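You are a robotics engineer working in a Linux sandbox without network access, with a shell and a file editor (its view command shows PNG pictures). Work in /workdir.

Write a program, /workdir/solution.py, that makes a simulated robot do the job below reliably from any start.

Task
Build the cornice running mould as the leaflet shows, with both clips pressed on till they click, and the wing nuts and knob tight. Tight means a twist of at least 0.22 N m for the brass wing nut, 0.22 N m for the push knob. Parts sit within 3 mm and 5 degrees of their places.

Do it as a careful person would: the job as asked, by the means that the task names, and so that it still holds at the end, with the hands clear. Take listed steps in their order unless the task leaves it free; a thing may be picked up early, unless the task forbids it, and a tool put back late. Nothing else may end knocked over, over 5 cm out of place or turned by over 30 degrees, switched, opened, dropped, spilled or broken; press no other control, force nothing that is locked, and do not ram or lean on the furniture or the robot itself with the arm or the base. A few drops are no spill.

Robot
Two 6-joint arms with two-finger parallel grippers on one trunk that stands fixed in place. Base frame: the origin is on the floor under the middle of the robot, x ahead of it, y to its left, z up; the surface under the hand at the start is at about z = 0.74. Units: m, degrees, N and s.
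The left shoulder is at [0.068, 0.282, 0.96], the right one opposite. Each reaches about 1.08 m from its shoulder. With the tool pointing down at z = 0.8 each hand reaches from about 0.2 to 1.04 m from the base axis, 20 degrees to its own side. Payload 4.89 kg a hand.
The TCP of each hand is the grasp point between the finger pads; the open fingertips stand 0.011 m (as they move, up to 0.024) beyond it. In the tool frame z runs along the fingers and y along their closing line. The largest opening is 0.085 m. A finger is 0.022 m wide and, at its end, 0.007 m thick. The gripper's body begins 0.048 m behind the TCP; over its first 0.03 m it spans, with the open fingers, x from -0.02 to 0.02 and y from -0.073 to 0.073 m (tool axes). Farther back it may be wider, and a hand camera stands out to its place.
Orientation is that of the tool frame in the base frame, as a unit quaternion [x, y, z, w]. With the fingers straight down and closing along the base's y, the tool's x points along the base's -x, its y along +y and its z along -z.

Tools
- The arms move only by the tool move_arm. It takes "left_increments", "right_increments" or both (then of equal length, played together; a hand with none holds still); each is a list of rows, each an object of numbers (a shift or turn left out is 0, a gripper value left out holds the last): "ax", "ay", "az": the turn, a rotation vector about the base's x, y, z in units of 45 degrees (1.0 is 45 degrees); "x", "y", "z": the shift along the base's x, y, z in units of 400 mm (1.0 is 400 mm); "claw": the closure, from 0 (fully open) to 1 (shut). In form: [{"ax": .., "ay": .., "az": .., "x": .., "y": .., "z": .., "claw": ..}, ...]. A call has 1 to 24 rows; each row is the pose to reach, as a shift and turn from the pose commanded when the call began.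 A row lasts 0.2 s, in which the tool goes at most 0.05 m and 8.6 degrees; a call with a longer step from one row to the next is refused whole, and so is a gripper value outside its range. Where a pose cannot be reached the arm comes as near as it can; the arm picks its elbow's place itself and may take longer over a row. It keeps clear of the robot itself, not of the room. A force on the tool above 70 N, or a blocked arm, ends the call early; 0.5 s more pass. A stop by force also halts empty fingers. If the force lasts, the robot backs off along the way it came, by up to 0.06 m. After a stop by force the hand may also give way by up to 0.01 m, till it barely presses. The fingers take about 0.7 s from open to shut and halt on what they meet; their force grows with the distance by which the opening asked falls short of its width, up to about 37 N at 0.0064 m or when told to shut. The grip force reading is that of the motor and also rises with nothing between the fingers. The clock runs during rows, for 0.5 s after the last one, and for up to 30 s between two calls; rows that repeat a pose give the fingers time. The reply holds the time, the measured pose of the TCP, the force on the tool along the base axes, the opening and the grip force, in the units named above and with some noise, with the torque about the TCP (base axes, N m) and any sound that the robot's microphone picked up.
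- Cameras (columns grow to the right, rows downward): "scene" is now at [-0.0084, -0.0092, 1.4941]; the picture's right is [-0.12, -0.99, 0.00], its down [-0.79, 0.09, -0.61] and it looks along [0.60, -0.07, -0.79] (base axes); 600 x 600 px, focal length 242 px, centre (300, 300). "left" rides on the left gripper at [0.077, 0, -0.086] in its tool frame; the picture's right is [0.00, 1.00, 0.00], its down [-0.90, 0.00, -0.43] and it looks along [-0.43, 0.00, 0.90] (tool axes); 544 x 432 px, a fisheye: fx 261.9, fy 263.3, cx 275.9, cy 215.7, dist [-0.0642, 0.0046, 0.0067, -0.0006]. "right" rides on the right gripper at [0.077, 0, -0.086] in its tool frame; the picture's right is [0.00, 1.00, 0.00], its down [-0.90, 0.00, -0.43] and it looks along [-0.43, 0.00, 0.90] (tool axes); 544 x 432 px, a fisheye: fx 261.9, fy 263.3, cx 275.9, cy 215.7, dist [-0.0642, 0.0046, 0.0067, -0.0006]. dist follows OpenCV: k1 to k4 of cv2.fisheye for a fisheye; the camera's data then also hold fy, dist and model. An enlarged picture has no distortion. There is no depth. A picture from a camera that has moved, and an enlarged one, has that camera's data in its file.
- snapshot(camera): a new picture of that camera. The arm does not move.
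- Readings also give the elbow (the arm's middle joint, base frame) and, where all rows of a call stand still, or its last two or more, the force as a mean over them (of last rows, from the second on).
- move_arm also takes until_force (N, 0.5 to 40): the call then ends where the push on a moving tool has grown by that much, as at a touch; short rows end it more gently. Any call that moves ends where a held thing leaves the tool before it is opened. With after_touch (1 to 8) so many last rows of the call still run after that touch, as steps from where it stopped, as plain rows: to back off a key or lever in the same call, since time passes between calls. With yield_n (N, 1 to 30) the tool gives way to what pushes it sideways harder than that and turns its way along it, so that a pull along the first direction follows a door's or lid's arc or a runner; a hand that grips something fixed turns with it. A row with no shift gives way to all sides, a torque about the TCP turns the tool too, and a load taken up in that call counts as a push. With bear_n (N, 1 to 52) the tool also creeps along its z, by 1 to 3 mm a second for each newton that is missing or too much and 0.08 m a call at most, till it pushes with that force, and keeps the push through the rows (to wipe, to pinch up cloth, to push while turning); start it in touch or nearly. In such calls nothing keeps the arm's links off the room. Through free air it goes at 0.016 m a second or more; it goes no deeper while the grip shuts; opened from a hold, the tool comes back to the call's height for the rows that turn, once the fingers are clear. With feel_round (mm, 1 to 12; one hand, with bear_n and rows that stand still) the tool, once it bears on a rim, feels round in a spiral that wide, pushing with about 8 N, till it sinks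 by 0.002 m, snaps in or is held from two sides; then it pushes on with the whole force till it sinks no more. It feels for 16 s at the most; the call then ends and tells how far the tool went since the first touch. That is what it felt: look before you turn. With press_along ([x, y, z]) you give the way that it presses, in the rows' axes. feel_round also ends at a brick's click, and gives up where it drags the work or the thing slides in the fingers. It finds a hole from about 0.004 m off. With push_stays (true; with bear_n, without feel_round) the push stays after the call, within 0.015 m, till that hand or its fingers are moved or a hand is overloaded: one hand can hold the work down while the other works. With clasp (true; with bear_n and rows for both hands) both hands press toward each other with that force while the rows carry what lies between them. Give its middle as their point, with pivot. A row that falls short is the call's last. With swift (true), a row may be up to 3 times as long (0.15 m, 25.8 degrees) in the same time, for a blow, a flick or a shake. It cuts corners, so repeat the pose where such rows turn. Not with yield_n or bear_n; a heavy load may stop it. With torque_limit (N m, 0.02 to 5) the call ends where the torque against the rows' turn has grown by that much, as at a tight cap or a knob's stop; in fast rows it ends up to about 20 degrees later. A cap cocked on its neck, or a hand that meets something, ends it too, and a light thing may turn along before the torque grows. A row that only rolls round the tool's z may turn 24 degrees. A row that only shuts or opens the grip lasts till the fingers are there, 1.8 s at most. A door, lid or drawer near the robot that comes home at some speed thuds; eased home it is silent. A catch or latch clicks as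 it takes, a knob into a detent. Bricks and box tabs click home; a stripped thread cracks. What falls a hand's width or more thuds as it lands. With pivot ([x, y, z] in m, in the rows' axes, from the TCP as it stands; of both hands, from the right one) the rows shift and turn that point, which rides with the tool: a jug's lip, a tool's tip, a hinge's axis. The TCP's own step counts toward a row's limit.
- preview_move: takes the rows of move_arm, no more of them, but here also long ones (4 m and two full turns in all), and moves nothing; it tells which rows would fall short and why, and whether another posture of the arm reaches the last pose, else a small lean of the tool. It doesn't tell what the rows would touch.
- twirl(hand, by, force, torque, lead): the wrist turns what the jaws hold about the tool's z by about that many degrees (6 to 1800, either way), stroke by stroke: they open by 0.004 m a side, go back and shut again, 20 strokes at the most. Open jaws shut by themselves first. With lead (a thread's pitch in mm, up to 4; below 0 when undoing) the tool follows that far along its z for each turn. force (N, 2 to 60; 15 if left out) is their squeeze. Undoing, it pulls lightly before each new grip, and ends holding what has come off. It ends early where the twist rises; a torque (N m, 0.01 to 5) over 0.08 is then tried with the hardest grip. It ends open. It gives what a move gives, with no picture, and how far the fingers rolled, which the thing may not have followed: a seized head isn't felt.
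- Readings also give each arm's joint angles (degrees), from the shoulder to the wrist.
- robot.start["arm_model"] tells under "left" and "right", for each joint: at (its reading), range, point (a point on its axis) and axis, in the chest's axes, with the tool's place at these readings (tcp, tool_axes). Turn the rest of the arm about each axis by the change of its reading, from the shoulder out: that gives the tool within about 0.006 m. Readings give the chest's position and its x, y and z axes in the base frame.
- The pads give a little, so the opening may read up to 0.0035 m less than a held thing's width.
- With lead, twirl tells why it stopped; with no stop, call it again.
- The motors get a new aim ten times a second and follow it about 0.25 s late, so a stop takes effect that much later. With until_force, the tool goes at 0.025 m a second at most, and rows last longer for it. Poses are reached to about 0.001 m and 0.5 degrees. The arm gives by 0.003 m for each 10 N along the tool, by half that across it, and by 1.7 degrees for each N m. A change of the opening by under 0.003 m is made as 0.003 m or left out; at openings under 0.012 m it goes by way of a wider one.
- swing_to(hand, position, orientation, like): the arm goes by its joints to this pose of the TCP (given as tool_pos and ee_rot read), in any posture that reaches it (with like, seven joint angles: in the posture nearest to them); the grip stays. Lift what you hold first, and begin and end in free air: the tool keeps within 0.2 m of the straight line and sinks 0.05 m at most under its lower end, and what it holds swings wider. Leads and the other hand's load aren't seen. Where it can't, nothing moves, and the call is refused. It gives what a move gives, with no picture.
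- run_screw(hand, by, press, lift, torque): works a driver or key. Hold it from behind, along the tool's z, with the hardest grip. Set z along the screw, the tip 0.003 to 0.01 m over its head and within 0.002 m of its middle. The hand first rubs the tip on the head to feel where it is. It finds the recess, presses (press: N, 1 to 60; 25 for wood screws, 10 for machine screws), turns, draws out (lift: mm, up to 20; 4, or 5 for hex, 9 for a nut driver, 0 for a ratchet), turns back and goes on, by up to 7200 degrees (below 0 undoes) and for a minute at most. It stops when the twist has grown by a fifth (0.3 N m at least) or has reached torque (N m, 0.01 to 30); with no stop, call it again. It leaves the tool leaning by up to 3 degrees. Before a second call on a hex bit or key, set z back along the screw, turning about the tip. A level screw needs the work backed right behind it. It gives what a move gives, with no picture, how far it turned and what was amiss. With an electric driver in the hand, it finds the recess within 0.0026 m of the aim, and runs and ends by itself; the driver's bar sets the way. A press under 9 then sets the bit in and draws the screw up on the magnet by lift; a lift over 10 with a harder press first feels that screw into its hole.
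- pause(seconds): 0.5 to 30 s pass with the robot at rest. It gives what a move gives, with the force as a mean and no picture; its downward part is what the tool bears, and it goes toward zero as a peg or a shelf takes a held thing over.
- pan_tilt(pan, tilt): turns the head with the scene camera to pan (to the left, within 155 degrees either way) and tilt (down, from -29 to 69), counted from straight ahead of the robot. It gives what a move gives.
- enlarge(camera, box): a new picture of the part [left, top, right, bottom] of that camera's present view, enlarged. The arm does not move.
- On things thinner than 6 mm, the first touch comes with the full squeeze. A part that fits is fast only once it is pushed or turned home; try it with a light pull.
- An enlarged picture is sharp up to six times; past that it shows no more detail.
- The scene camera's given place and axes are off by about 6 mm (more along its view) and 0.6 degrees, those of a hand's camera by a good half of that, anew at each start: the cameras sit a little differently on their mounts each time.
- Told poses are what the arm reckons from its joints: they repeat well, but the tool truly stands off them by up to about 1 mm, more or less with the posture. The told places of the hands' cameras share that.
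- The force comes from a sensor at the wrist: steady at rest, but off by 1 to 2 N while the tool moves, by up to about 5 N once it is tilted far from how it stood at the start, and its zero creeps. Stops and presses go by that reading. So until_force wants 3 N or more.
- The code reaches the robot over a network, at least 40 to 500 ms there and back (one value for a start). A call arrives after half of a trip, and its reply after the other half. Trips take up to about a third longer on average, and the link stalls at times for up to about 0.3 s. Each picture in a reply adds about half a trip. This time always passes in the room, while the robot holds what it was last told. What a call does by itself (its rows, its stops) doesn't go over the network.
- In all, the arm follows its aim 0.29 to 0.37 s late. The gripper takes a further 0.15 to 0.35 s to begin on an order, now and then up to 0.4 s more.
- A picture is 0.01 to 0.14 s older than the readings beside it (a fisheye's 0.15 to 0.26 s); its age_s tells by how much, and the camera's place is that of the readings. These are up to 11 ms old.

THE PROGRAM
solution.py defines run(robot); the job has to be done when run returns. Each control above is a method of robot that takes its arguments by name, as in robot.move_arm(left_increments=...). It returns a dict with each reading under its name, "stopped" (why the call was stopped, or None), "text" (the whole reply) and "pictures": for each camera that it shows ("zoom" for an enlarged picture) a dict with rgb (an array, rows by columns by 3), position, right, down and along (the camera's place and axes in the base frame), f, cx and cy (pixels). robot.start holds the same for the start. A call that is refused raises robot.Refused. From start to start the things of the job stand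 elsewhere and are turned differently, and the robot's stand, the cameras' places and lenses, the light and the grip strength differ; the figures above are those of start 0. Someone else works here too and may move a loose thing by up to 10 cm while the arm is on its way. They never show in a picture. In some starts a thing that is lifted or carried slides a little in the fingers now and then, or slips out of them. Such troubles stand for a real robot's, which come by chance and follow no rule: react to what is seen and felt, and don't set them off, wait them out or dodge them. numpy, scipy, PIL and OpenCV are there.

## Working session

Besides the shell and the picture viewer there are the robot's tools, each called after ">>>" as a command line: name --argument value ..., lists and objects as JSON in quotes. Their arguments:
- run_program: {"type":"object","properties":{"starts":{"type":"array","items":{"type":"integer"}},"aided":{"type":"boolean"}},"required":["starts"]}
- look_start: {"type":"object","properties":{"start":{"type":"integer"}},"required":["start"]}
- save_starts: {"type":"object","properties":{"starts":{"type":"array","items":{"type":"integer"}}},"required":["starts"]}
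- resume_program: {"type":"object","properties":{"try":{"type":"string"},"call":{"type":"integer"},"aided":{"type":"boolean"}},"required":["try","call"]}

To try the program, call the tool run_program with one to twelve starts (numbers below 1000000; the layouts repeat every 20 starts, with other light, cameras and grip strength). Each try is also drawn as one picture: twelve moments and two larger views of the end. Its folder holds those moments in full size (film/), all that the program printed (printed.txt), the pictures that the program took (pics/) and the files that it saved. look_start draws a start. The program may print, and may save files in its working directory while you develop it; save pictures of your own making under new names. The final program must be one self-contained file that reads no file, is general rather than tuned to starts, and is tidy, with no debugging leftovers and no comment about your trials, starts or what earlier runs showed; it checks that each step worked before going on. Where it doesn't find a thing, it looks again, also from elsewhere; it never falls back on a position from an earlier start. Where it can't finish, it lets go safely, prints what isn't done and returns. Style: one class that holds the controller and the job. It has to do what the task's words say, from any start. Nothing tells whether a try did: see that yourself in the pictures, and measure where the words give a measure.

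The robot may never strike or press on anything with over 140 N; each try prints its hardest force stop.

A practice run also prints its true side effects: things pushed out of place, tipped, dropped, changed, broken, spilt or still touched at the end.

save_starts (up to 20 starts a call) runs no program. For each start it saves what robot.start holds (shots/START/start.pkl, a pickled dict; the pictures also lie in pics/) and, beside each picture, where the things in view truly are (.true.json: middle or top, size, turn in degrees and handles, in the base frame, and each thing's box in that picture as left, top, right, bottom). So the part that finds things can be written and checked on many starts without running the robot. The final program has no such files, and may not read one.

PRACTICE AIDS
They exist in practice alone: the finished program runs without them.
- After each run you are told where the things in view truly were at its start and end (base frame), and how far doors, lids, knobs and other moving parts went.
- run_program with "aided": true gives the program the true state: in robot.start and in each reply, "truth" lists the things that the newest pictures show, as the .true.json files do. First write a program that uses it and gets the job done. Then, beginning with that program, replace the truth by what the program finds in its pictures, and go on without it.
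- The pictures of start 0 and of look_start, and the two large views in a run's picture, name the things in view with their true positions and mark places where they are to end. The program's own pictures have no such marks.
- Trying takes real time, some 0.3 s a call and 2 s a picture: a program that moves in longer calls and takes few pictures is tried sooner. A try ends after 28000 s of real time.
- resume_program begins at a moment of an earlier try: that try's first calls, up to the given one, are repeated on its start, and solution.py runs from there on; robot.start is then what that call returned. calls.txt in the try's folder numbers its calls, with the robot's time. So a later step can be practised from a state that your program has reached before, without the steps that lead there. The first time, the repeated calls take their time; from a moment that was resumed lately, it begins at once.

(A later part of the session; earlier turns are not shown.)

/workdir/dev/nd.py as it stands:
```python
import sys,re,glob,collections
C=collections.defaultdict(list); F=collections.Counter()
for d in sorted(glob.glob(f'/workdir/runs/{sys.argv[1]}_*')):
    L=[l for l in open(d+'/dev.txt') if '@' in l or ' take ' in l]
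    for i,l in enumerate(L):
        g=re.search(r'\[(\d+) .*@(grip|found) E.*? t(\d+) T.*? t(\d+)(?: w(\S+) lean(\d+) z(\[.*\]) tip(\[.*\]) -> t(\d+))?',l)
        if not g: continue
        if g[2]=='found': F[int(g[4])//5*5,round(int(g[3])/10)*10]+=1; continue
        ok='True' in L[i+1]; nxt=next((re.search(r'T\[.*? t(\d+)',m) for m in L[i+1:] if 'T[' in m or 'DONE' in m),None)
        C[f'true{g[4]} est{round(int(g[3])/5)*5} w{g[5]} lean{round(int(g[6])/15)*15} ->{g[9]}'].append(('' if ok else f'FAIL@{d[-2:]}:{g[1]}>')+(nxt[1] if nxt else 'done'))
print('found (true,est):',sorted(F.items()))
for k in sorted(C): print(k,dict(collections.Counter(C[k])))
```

>>> run_program --starts '[88,87,84]' --aided true

```text
start 88: the program ran to its end; ended at 6142 s after 3218 calls; force stops 0; side effects: none; picture: runs/037_start88/film.png
truly, at the start (base frame, m): mould slipper middle [0.347, 0.024, 0.8], turned -94.0 degrees; cheek block middle [0.265, -0.376, 0.76], turned -79.0 degrees; cheek block middle [0.535, -0.35, 0.76], turned 26.0 degrees; mould stock middle [0.435, 0.21, 0.811], turned -90.0 degrees; zinc cornice profile middle [0.435, 0.27, 0.794], turned -90.0 degrees; packing piece middle [0.37, 0.33, 0.805], turned -90.0 degrees; red pillar middle [0.536, -0.002, 0.772], turned 80.0 degrees; brace middle [0.586, -0.266, 0.745], turned 177.0 degrees; green pillar middle [0.228, -0.061, 0.777], turned -145.0 degrees; brace middle [0.575, -0.109, 0.745], turned -83.0 degrees; saddle clip middle [0.267, 0.087, 0.751], turned -132.0 degrees; saddle clip middle [0.483, 0.0, 0.751], turned 10.0 degrees; brass wing nut middle [0.435, -0.368, 0.75], turned 26.0 degrees; brass wing nut middle [0.341, -0.147, 0.75], turned -5.0 degrees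; push knob middle [0.283, -0.227, 0.763], turned -175.0 degrees; running mould leaflet middle [0.738, 0.071, 0.873], turned -97.0 degrees
truly, at the end (base frame, m): mould slipper middle [0.347, 0.024, 0.8], turned -94.0 degrees; cheek block middle [0.265, -0.376, 0.76], turned -79.0 degrees; cheek block middle [0.535, -0.35, 0.76], turned 26.0 degrees; mould stock middle [0.435, 0.21, 0.811], turned -90.0 degrees; zinc cornice profile middle [0.435, 0.27, 0.794], turned -90.0 degrees; packing piece middle [0.37, 0.33, 0.805], turned -90.0 degrees; red pillar middle [0.536, -0.002, 0.772], turned 80.0 degrees; brace middle [0.586, -0.266, 0.745], turned 177.0 degrees; green pillar middle [0.228, -0.061, 0.777], turned -145.0 degrees; brace middle [0.578, -0.109, 0.745], turned -81.0 degrees; saddle clip middle [0.267, 0.087, 0.751], turned -132.0 degrees; saddle clip middle [0.483, 0.0, 0.751], turned 10.0 degrees; brass wing nut middle [0.435, -0.368, 0.75], turned 26.0 degrees; brass wing nut middle [0.546, -0.146, 0.748], turned -147.0 degrees; push knob middle [0.283, -0.227, 0.763], turned -175.0 degrees
JUDGE red side's cheek block [426.1 -53.9 -20. ] y15 t0; green side's cheek block [372.  -53.9 -20. ] y15 t0

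start 87: the program ran to its end; ended at 1479 s after 657 calls; force stops 0; side effects: none; picture: runs/037_start87/film.png
truly, at the start (base frame, m): mould slipper middle [0.355, 0.06, 0.8], turned -90.0 degrees; cheek block middle [0.261, -0.071, 0.76], turned 115.0 degrees; cheek block middle [0.265, 0.123, 0.76], turned 23.0 degrees; mould stock middle [0.435, 0.26, 0.811], turned -90.0 degrees; zinc cornice profile middle [0.435, 0.32, 0.794], turned -90.0 degrees; packing piece middle [0.37, 0.38, 0.805], turned -90.0 degrees; red pillar middle [0.534, 0.166, 0.751], turned -4.0 degrees; brace middle [0.532, 0.111, 0.745], turned -2.0 degrees; green pillar middle [0.503, -0.211, 0.777], turned -156.0 degrees; brace middle [0.647, -0.221, 0.745], turned 9.0 degrees; saddle clip middle [0.605, 0.156, 0.751], turned -38.0 degrees; saddle clip middle [0.485, 0.203, 0.751], turned 125.0 degrees; brass wing nut middle [0.575, -0.119, 0.75], turned -76.0 degrees; brass wing nut middle [0.236, -0.304, 0.75], turned -176.0 degrees; push knob middle [0.448, -0.072, 0.763], turned -107.0 degrees; running mould leaflet middle [0.753, 0.102, 0.873], turned -93.0 degrees
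truly, at the end (base frame, m): mould slipper middle [0.355, 0.06, 0.8], turned -90.0 degrees; cheek block middle [0.261, -0.071, 0.76], turned 115.0 degrees; cheek block middle [0.265, 0.123, 0.76], turned 23.0 degrees; mould stock middle [0.435, 0.26, 0.811], turned -90.0 degrees; zinc cornice profile middle [0.435, 0.32, 0.794], turned -90.0 degrees; packing piece middle [0.37, 0.38, 0.805], turned -90.0 degrees; red pillar middle [0.534, 0.166, 0.751], turned -4.0 degrees; brace middle [0.532, 0.111, 0.745], turned -2.0 degrees; green pillar middle [0.502, -0.266, 0.777], turned -151.0 degrees; brace middle [0.647, -0.221, 0.745], turned 9.0 degrees; saddle clip middle [0.605, 0.156, 0.751], turned -38.0 degrees; saddle clip middle [0.485, 0.203, 0.751], turned 125.0 degrees; brass wing nut middle [0.568, -0.142, 0.75], turned -150.0 degrees; brass wing nut middle [0.236, -0.304, 0.75], turned -176.0 degrees; push knob middle [0.606, -0.062, 0.763], turned -54.0 degrees; rosette middle [0.385, -0.38, 0.751], turned -84.0 degrees
JUDGE red side's cheek block [-41.6 -90.  -20. ] y-67 t0; green side's cheek block [-95.8 -90.  -20. ] y-67 t0

start 84: the program ran to its end; ended at 5805 s after 1613 calls; force stops 0; side effects: rm nut1 on the floor; picture: runs/037_start84/film.png
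truly, at the start (base frame, m): mould slipper middle [0.365, 0.053, 0.8], turned -92.0 degrees; cheek block middle [0.249, -0.12, 0.76], turned -90.0 degrees; cheek block middle [0.293, -0.264, 0.76], turned 79.0 degrees; mould stock middle [0.435, 0.26, 0.811], turned -90.0 degrees; zinc cornice profile middle [0.435, 0.32, 0.794], turned -90.0 degrees; packing piece middle [0.37, 0.38, 0.805], turned -90.0 degrees; red pillar middle [0.413, -0.242, 0.772], turned -149.0 degrees; brace middle [0.474, -0.094, 0.745], turned -89.0 degrees; green pillar middle [0.592, 0.037, 0.777], turned 128.0 degrees; brace middle [0.582, -0.094, 0.745], turned -102.0 degrees; saddle clip middle [0.528, 0.109, 0.751], turned 82.0 degrees; saddle clip middle [0.529, 0.036, 0.751], turned -116.0 degrees; brass wing nut middle [0.27, 0.064, 0.75], turned 178.0 degrees; brass wing nut middle [0.233, -0.024, 0.75], turned 116.0 degrees; push knob middle [0.359, -0.192, 0.763], turned 113.0 degrees; running mould leaflet middle [0.745, 0.124, 0.873], turned -89.0 degrees
truly, at the end (base frame, m): mould slipper middle [0.368, 0.042, 0.8], turned -90.0 degrees; cheek block middle [0.249, -0.12, 0.76], turned -90.0 degrees; cheek block middle [0.293, -0.264, 0.76], turned 79.0 degrees; mould stock middle [0.435, 0.26, 0.811], turned -90.0 degrees; zinc cornice profile middle [0.435, 0.32, 0.794], turned -90.0 degrees; packing piece middle [0.37, 0.38, 0.805], turned -90.0 degrees; red pillar middle [0.413, -0.242, 0.772], turned -149.0 degrees; brace middle [0.474, -0.094, 0.745], turned -89.0 degrees; green pillar middle [0.592, 0.037, 0.777], turned 128.0 degrees; brace middle [0.582, -0.094, 0.745], turned -102.0 degrees; saddle clip middle [0.572, 0.168, 0.751], turned 180.0 degrees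; saddle clip middle [0.529, 0.036, 0.751], turned -116.0 degrees; brass wing nut middle [0.27, 0.064, 0.75], turned 178.0 degrees; push knob middle [0.359, -0.192, 0.763], turned 113.0 degrees; cornice middle [0.47, -0.46, 0.757], turned -6.0 degrees; rosette middle [0.385, -0.38, 0.751], turned -84.0 degrees
JUDGE red side's cheek block [ 183.4 -119.   -20. ] y0 t0; green side's cheek block [ 129.2 -119.   -20. ] y0 t0
```

```bash
cd /workdir; grep -h "@DONE" runs/037_*/dev.txt | awk '{printf "%s/%s ",$(NF-1),$NF}'; echo; grep -h "@ Setback" runs/037_*/dev.txt | cut -d' ' -f5- | sort | uniq -c; python3 dev/nd.py 037 | cut -c1-250
```

```text
True/35 True/93 True/240 True/74 True/61 True/54 True/106 False/869 True/40 True/24 True/132 True/109 True/177 True/24 True/24 True/24 True/24 True/35 False/3145 
      8 maximum recursion depth exceeded.
      2 the arm did not get through.
      3 the fingers did not close on the wing nut.
      1 the knob slipped out of the fingers.
      3 the wing nut has turned in the fingers.
      8 the wing nut is nowhere to be seen.
      3 the wing nut slipped out of the fingers.
found (true,est): [((0, 0), 11), ((0, 30), 2), ((0, 90), 2), ((0, 140), 1), ((90, 90), 11), ((120, 120), 3), ((180, 180), 3)]
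true0 est0 w16 lean0 ->0 {'done': 13, '0': 2}
true0 est0 w16 lean15 ->0 {'0': 2}
true0 est0 w22 lean0 ->0 {'124': 1}
true0 est0 w24 lean0 ->0 {'90': 1}
true0 est0 w38 lean0 ->0 {'90': 1}
true0 est0 w42 lean0 ->0 {'done': 4}
true124 est125 w42 lean0 ->90 {'90': 3}
true180 est180 w16 lean0 ->180 {'90': 1}
true180 est180 w16 lean15 ->180 {'180': 1}
true180 est180 w42 lean45 ->90 {'FAIL@84:214>180': 1, 'FAIL@87:386>90': 1}
true90 est90 w42 lean0 ->32 {'0': 9, '124': 1, '90': 3}
true90 est90 w42 lean0 ->90 {'90': 1}
```

```bash
cd /workdir && wc -l src/*.py && grep -n "crowded_out" src/*.py
```

```text
   168 src/a_geometry.py
   238 src/b_parts.py
   224 src/c_vision.py
   243 src/d_finding.py
   175 src/e_room.py
   170 src/f_motion.py
   249 src/g_looking.py
   366 src/h_handling.py
   331 src/i_job.py
  2164 total
src/h_handling.py:143:    def set_aside(self, part, crowded_out=False):
src/h_handling.py:158:                self.make_room(part, crowded_out)
src/h_handling.py:167:    def make_room(self, part, crowded_out=False):
src/h_handling.py:170:        if crowd and not crowded_out:
src/h_handling.py:171:            self.set_aside(crowd[0], crowded_out=True)
```

```bash
cd /workdir && cat src/h_handling.py
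```

```text
    # ------------------------------------------------------------------------ choosing a grip

    def reaches(self, hand, pose, heights):
        """Whether an arm can take a pose with its wrist clear of the robot and all things."""
        arm, wrist = self.arms[hand], apply(pose, -WRIST * Z)[:2]
        ways = {side: length(wrist - self.arms[side].points[0, :2]) for side in HANDS}
        if (ways.pop(hand) > 880 or min(ways.values()) < 325
                or length(wrist) < TRUNK or wrist[1] * SIDES[hand] < -240):
            return False
        angles = solve_arm(arm, pose, 7)
        return angles is not None and headroom(heights, forward(arm, angles)[1][3:5]) > 100

    def easiest(self, hand, ends, heights):
        """Of some ends of a carry, the cheapest one that an arm can reach, with its cost."""
        def cost(end):
            way = end.tool[:3, 3] - self.arms[hand].points[0]
            roll = wrap(heading(-end.tool[:3, 0]) - heading(way))
            balks = sum(side == hand and length(end.tool[:2, 3] - place) < 30
                        for side, place in self.balks)
            return end.cost + (roll / 130) ** 2 + length(way) / 600 + 2 * balks

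        return next(((cost(end), end) for end in sorted(ends, key=cost)
                     if end.cost < 50 and self.reaches(hand, end.tool, heights)), (np.inf, None))

    def handiest(self, ends):
        """The cheapest of some ends that either arm can reach, if any. That arm is put to use."""
        heights = cv2.dilate(self.heights(), disc(60))
        choices = {hand: self.easiest(hand, ends, heights) for hand in HANDS}
        self.use(min(HANDS, key=lambda hand: choices[hand][0] + 0.3 * (hand != self.hand)))
        return choices[self.hand][1]

    def options(self, part, goals, slant=50, starts=None):
        """The hands and grips that take a part to one of some (cost, pose) goals, the best first.

        It starts from where it lies, or from the best of some (cost, pose) starts.
        """
        ignored = [other for other in self.fitted_parts()
                   if part is self.slipper or other.kind.name == "zinc profile"]
        known = relief(self.things(part, *ignored))
        maps = np.array([cv2.erode(known, disc(2))] + [
            cv2.dilate(heights, disc(margin))
            for heights, margin in itertools.product((known, self.clutter), (2, 10))])
        broad = cv2.dilate(np.maximum(known, self.clutter), disc(60))
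        starts = [(cost, pose @ twin) for cost, pose in starts or [(0, part.pose)]
                  for twin in part.kind.twins]
        options, flattest = [], flattest_pick(part.kind, starts[0][1])
        for cost, grip, width in grips_of(part.kind):
            picks = [start for start in starts if lean(start[1] @ grip @ DOWN) < flattest
                     and not any(same_grip(start[1] @ grip, snag) for snag in part.snags)]
            places = [goal for goal in goals if lean(goal[1] @ grip @ DOWN) < slant]
            if picks and places:
                ends = [[grip_at(*end, grip, width, maps) for end in side]
                        for side in (picks, places)]
                for hand in HANDS:
                    (first, pick), (last, place) = (self.easiest(hand, side, broad)
                                                    for side in ends)
                    if pick and place:
                        options.append(SimpleNamespace(
                            cost=cost + first + last + 0.3 * (hand != self.hand), hand=hand,
                            grip=grip, width=width, pick=pick, place=place))
        return sorted(options, key=lambda option: option.cost)

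    def plan(self, part, goals, slant=50, starts=None):
        """The best option that the robot itself finds in reach, if any. Its hand is put to use."""
        for option in self.options(part, goals, slant, starts)[:8]:
            self.use(option.hand)
            if self.passable(option.pick.tool) and self.passable(option.place.tool):
                return option
        return None

    def passable(self, goal):
        route = self.route(self.aim[self.hand], shift(z=110) @ goal)
        poses = route[::-1 - len(route) // 8][::-1] + [goal]
        return "short" not in self.call("preview_move", **self.rows(poses))["text"]

    def spots(self, part, rest):
        """The (cost, pose) of some roomy places to put a part down; for a plate, its slot."""
        if part.kind.name in self.slots:
            return [(0, self.slots[part.kind.name] @ spin) for spin in part.kind.spins]
        heights = np.maximum(self.heights(part), relief([(ZONE, self.site)]))
        places = GRID[33:215:7, ::7].reshape(-1, 3)
        reach = np.min([length((places - arm.points[0])[:, :2]) for arm in self.arms.values()], 0)
        unchanged = (length(places - part.pose[:3, 3]) < 40) & (part.pose[2, 2] > 0.99)
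        places = places[(reach > 335) & (length(places[:, :2]) > TRUNK + 20)
                        & (abs(places[:, 1]) < 430) & ~unchanged]
        room, hemmed_in, goals = room_in(heights), room_in(heights > 45)[cells(places)] < 70, []
        for yaw in range(0, 360, 30):
            free = room[cells(places[:, None] + footprint(part.form, turn(Z, yaw) @ rest))].min(1)
            costs = (60 / np.clip(free - 6, 1, 30) + length(places - part.pose[:3, 3]) / 200
                     + hemmed_in * (2 if part.form.radius < 25 else 0.5))
            goals += [(costs[i], on_bench(*places[i, :2], yaw) @ rest)
                      for i in np.argsort(costs)[:9:4] if free[i] > 8]
        return goals

    def stages(self, part, slant):
        """Goals for a part: upright spots first, then those from which one grip leads on."""
        onward = self.spots(part, part.kind.rests[0])
        yield onward
        for rest in part.kind.rests[1:]:
            if lean(rest) < lean(part.pose) + 20:
                spots = self.spots(part, rest)
                option = spots and self.plan(part, onward, slant, spots)
                best = [(0, option.pick.pose)] if option else []
                onward = onward + best
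                yield best + [(cost + 10, pose) for cost, pose in spots]

    # ------------------------------------------------------------------------ taking and putting

    def fetch(self, part, goals, slant=50):
        """Takes a part so that it can go to one of the goals, by way of the bench if need be.

        goals gives the (cost, pose) goals as things then stand. Returns the goal chosen.
        """
        for _ in range(8):
            self.find(part)
            for other in self.burdens(part):
                self.set_aside(other)
            option = direct = self.plan(part, goals(), slant)
            if option is None and part.kind.name in PLATES:
                option = self.plan(part, meetings(part.form))
            if option is None:
                self.set_aside(part)
            elif self.take(part, option):
                return option.place if direct else self.hand_over(option.place, goals())
        raise RuntimeError(f"the {part.kind.name} could not be picked up")

    def neighbours(self, part, gap):
        """The loose parts, but for the plates, that lie within a gap of a part."""
        def apart(other):
            return gap_to(part.form, part.pose, apply(other.pose, other.form.edges[:, 0])).min()

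        return [other for other in self.loose_parts() if other is not part
                and other.pose is not None and other.kind.name not in PLATES and apart(other) < gap]

    def burdens(self, part):
        """The loose parts that may be leaning or standing on a part."""
        top = apply(part.pose, part.form.solids[0])[:, 2].max()
        return [other for other in self.neighbours(part, 4) if other.form.radius < part.form.radius
                and apply(other.pose, other.form.corners)[:, 2].max() > top
                and part.kind.name not in PLATES]

    def set_aside(self, part, crowded_out=False):
        """Puts a part on a free spot, as nearly upright as one grip allows.

        A wing nut that is let go on the rim of its hub rights itself.
        """
        slant = 62 if part.kind.name == "wing nut" else 50
        for _ in range(6):
            self.find(part)
            for other in self.burdens(part):
                self.set_aside(other)
            options = (self.plan(part, goals, slant) for goals in self.stages(part, slant))
            option = next(filter(None, options), None)
            if option is None and part.kind.name in PLATES:
                return self.shove(part)
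            if option is None:
                self.make_room(part, crowded_out)
            elif self.take(part, option):
                self.put_down(option.place)
                if lean(part.pose) < 45:
                    part.pose = settled(part.form, part.pose)
                return None
        part.pose, part.snags = None, []
        raise RuntimeError(f"the {part.kind.name} could not be moved")

    def make_room(self, part, crowded_out=False):
        """Frees a part that no grip gets at, by moving a neighbour or else pushing it."""
        crowd = self.neighbours(part, 12) or self.neighbours(part, 40)
        if crowd and not crowded_out:
            self.set_aside(crowd[0], crowded_out=True)
        else:
            self.shove(part)

    def shove(self, part):
        """Pushes a part into the open with the shut fingertips."""
        end = self.handiest(list(pushes(part.form, part.pose, self.heights(part))))
        if end:
            self.travel(shift(z=30) @ end.tool, 0)
            if self.feel(end.tool, 4, 3) < 3:
                self.feel(shift(*end.way) @ end.tool, 4, 4)
            self.move(shift(z=40) @ self.aim[self.hand])
        part.snags = []
        self.lose(part)

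    def take(self, part, option):
        """Looks at a part from two sides and grips it, unless it no longer lies as planned."""
        part.pose, pick = option.pick.pose, option.pick.tool
        part.snags.append(pick)
        views = []
        for back, roll in (110, -35 * np.sign(self.roll(pick))), (55, 0):
            pose = pick @ shift(z=-back) @ turn(Z, roll)
            if not self.reaches(self.hand, pose, self.clutter):
                pose = shift(z=back) @ pick @ turn(Z, roll)
            self.travel(self.clear_of_things(pose, option.pick.opening), option.pick.opening)
            views += self.look_at(part)
        result = measured(views, part.kind, part.pose, self.things(part))
        if result.support < 0.5 or result.weakest < 0.38:
            self.lose(part)
            return False
        self.shift_part(part, result.pose)
        for other in self.neighbours(part, 80):
            self.confirm(other, views[::2], 6, 0.6)
        way, spin = difference(pick, part.pose @ option.grip)
        if way > 5 or spin > 8:
            part.snags.pop()
            return False
        self.reach_round(part, option)
        self.grasp(part, option)
        self.feel(shift(z=14) @ self.aim[self.hand], 20, 5)
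        return True

    def reach_round(self, part, option):
        """Brings the open fingers down round a part, as steeply as their pads allow."""
        pick = part.pose @ option.grip
        lowest = apply(pick, hand_points(round(option.width)))[:, 2].min()
        thin_edges = part.kind.name == "zinc profile" and option.width > 20
        low_wing = part.kind.name == "wing nut" and abs(lean(part.pose) - 90) < 20
        floor = BENCH - 0.5 if low_wing else BENCH + 1.5
        goal = pick @ shift(z=2.5) if thin_edges else shift(z=max(0, floor - lowest)) @ pick
        up = unit(Z - goal[2, 1] * goal[:3, 1])
        above = shift(*up * (self.tool()[2, 3] - goal[2, 3])) @ goal
        if lean(goal @ DOWN) > 5:
            self.travel(self.clear_of_things(above, option.pick.opening))
        else:
            self.move(above)
        if any(self.feel(shift(*up * back) @ goal, 5, 4) > 2.5
               for back in ((35, 0) if up[2] < 0.99 else (0,))):
            raise RuntimeError(f"the fingers met something on the way to the {part.kind.name}")

    def grasp(self, part, option):
        """Shuts the fingers, and notes where the part can be put back: a plate into the rack."""
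        self.play([self.aim[self.hand]], 0)
        if not max(option.width - 4, 1) < self.opening() < option.width + 2:
            raise RuntimeError(f"the fingers did not close on the {part.kind.name}")
        offset = (inverse(self.tool()) @ part.pose @ option.grip)[:3, 3] * (1, 0, 1)
        self.held, self.hold = part, shift(*offset) @ inverse(option.grip)
        self.width, self.sunk, part.snags = option.width, 0.0, []
        self.origin = SimpleNamespace(pose=part.pose, opening=option.pick.opening)
        if part.kind.name in PLATES:
            slot = self.slots.setdefault(part.kind.name, part.pose)
            if lean(slot @ option.grip @ DOWN) < 50:
                self.origin.pose = min((slot @ spin for spin in part.kind.spins),
                                       key=lambda pose: abs(self.roll(pose @ option.grip)))

    def hand_over(self, meeting, goals):
        """Passes a plate that is held by its edges to the other hand. Returns the goal chosen."""
        def clear(option):
            points = apply(option.pick.tool, hand_points(round(option.pick.opening)))
            return gap_to(hand_cover(85), self.tool(), points).min() > 5

        part, giver = self.held, self.hand
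        self.travel(meeting.tool)
        views = self.look_at(part)
        self.watch_hold(views)
        option = next((option for option in self.options(part, goals, 3)
                       if option.hand != giver and clear(option)), None)
        if option is None:
            raise RuntimeError(f"the other hand cannot take the {part.kind.name}")
        self.held, self.hand = None, option.hand
        try:
            self.travel(option.pick.tool @ shift(z=-170), option.pick.opening)
            self.move(option.pick.tool @ shift(z=-60))
            part.pose = fit(views + [self.look()], part.form, option.pick.pose, (3,) * 6).pose
            self.feel(part.pose @ option.grip, 5, 4)
            self.grasp(part, option)
        finally:
            keeper = option.hand if self.held else giver
            self.held, self.hand = None, HANDS[keeper == HANDS[0]]
            self.release(FULL_OPENING if self.hand == giver else option.pick.opening)
            self.play(between(self.aim[self.hand], self.aim[self.hand] @ shift(z=-170), 15))
            self.use(keeper)
            self.held = part
        return option.place

    def clear_of_things(self, pose, opening):
        """A pose of the empty hand, raised as far as it takes to be clear of everything."""
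        points = apply(pose, np.vstack([hand_points(round(opening)), WRIST_POINTS]))
        return shift(z=max(0, 8 - headroom(cv2.dilate(self.heights(), disc(8)), points))) @ pose

    def watch_hold(self, views):
        """Finds how the held part sits between the pads, where it may have slid down or swung."""
        part, others, frame = self.held, self.things(self.held), self.tool() @ shift(z=15)
        spin = 4 if part.kind.name == "wing nut" else 0.5
        result = fit(views, part.form, part.pose, (1, 0.3, 0.1, 0.1, 0.2, spin), others, 1.5, frame)
        slid = max((fit(views, part.form, shift(z=-drop) @ part.pose, (1, 0.3, 3, 0.1, 2, spin),
                        others, 2, frame) for drop in range(-4, 25, 4)),
                   key=lambda result: result.support)
        slid = fit(views, part.form, slid.pose, (1, 0.3, 2, 0.1, 2, spin), others, 1, frame)
        was, now = (pose @ inverse(part.pose) @ frame for pose in (result.pose, slid.pose))
        way, swing = difference(was, now)
        sunk = self.sunk + was[2, 3] - now[2, 3]
        if slid.support > result.support + 0.06 and sunk > -1 and (way > 1.5 or swing > 2.2):
            result, self.sunk = slid, sunk
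        if result.support > 0.4:
            self.hold = inverse(self.tool()) @ result.pose
            self.shift_part(part, result.pose)

    def put_down(self, end):
        """Lowers the held part till the bench bears it, and lets go."""
        clear = 75 if self.held.kind.name in PLATES else 25
        self.travel(shift(z=clear) @ end.pose @ inverse(self.hold))
        self.watch_hold([self.look()])
        goal = end.pose @ inverse(self.hold)
        self.move(shift(z=clear) @ goal)
        if self.feel(shift(z=6) @ goal, 4, 4) < 2:
            self.feel(shift(z=-8) @ goal, 4, 1.3)
        part = self.held
        self.release(end.opening)
        self.shift_part(part, end.pose)

    def release(self, opening):
        self.held = None
        self.play([self.aim[self.hand]], opening)

    def let_go(self):
        """Puts back what is held, opens the fingers and lifts the hand clear."""
        try:
            if self.held:
                self.put_down(self.origin)
        except (RuntimeError, self.robot.Refused):
            if self.held:
                self.play(between(self.aim[self.hand], shift(z=-250) @ self.aim[self.hand], 4),
                          until_force=4)
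        self.release(min(self.opening() + 10, FULL_OPENING))
        self.play(between(self.aim[self.hand], shift(z=70) @ self.aim[self.hand], 15))

    # ------------------------------------------------------------------------ setting out

    def choose_site(self):
        """The slipper's pose with room for the whole mould that takes the fewest moves."""
        sites = np.array([self.slipper.pose] + [on_bench(*site) for site in itertools.product(
            range(250, 480, 15), range(-180, 240, 15), range(-180, 1, 15))])

        def spread(points):
            return np.einsum("sij,pj->spi", sites[:, :3, :3], points) + sites[:, None, :3, 3]

        outline = spread(np.vstack([footprint(self.slipper.form), footprint(self.stock.form),
                                    [(0, 52, 0), (0, -52, 0), (25, 190, 0)]]))
        room = room_in(np.maximum(self.clutter, relief(self.rack)))[cells(outline)].min(1)
        room = np.minimum(room, outline[..., 0].min(1) - BENCH_FRONT)
        costs = 20 / np.clip(room - 4, 0.1, 25) + 1.3 * (np.arange(len(sites)) > 0)
        studs = spread([(-STUD_X, 0, 0), (STUD_X, 0, 0), (0, 170, 0)])
        for arm in self.arms.values():
            ways = (studs - arm.points[0])[..., :2]
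            costs += 0.1 * np.maximum(abs(length(ways) - 580).max(1) - 240, 0)
            costs += 20 * ((unit(ways[:, 2]) * sites[:, :2, 1]).sum(1) < -0.8)
        costs += 0.1 * np.maximum(abs(studs[..., 1]).max(1) - 225, 0)
        for part in self.loose_parts():
            costs += in_the_way(part, sites) * (1.5 if part.kind.name == "brace" else 1)
        return sites[(costs - 0.3 * sites[:, 0, 1]).argmin()]

    def clear_site(self, wanted=None):
        """Moves the loose parts out of the mould's way, but for the kind that is wanted next."""
        self.find(*self.loose_parts())
        for part in sorted(self.loose_parts(), key=lambda part: -part.form.corners[:, 2].max()):
            if part.kind.name != wanted and in_the_way(part, self.site[None])[0]:
                self.set_aside(part)

    def set_out(self):
        """Makes room for the mould and lays the slipper there."""
        self.find(*self.parts)
        self.site = self.choose_site()
        self.clear_site()
        if max(difference(self.slipper.pose, self.site)) > 5:
            self.put_down(self.fetch(self.slipper, lambda: [(0, self.site)]))
```

```bash
cd /workdir && ls runs | tail -8; n=$(grep -n "recursion" runs/037_start84/dev.txt | head -1 | cut -d: -f1); sed -n "$((n-14)),$((n+2))p" runs/037_start84/dev.txt | cut -c1-170; echo ...; grep -n "^@" runs/037_start84/dev.txt | cut -c1-170 | head -30
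```

```text
034_start87
034_start88
035_start87
035_start88
036_start87
037_start84
037_start87
037_start88
...sed: invalid option -- '1'
Usage: sed [OPTION]... {script-only-if-no-other-script} [input-file]...

  -n, --quiet, --silent
                 suppress automatic printing of pattern space
      --debug
                 annotate program execution
  -e script, --expression=script
                 add the script to the commands to be executed
  -f script-file, --file=script-file
                 add the contents of script-file to the commands to be executed
  --follow-symlinks
                 follow symlinks when processing in place
  -i[SUFFIX], --in-place[=SUFFIX]
                 edit files in place (makes backup if SUFFIX supplied)
  -l N, --line-length=N
                 specify the desired line-wrap length for the 'l' command
  --posix
                 disable all GNU extensions.
  -E, -r, --regexp-extended
                 use extended regular expressions in the script
                 (for portability use POSIX -E).
  -s, --separate
                 consider files as separate rather than as a single,
                 continuous long stream.
      --sandbox
                 operate in sandbox mode (disable e/r/w commands).
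  -u, --unbuffered
                 load minimal amounts of data from the input files and flush
                 the output buffers more often
  -z, --null-data
                 separate lines by NUL characters
      --help     display this help and exit
      --version  output version information and exit

If no -e, --expression, -f, or --file option is given, then the first
non-option argument is taken as the sed script to interpret.  All
remaining arguments are names of input files; if no input files are
specified, then the standard input is read.

GNU sed home page: <https://www.gnu.org/software/sed/>.
General help using GNU software: <https://www.gnu.org/gethelp/>.
```

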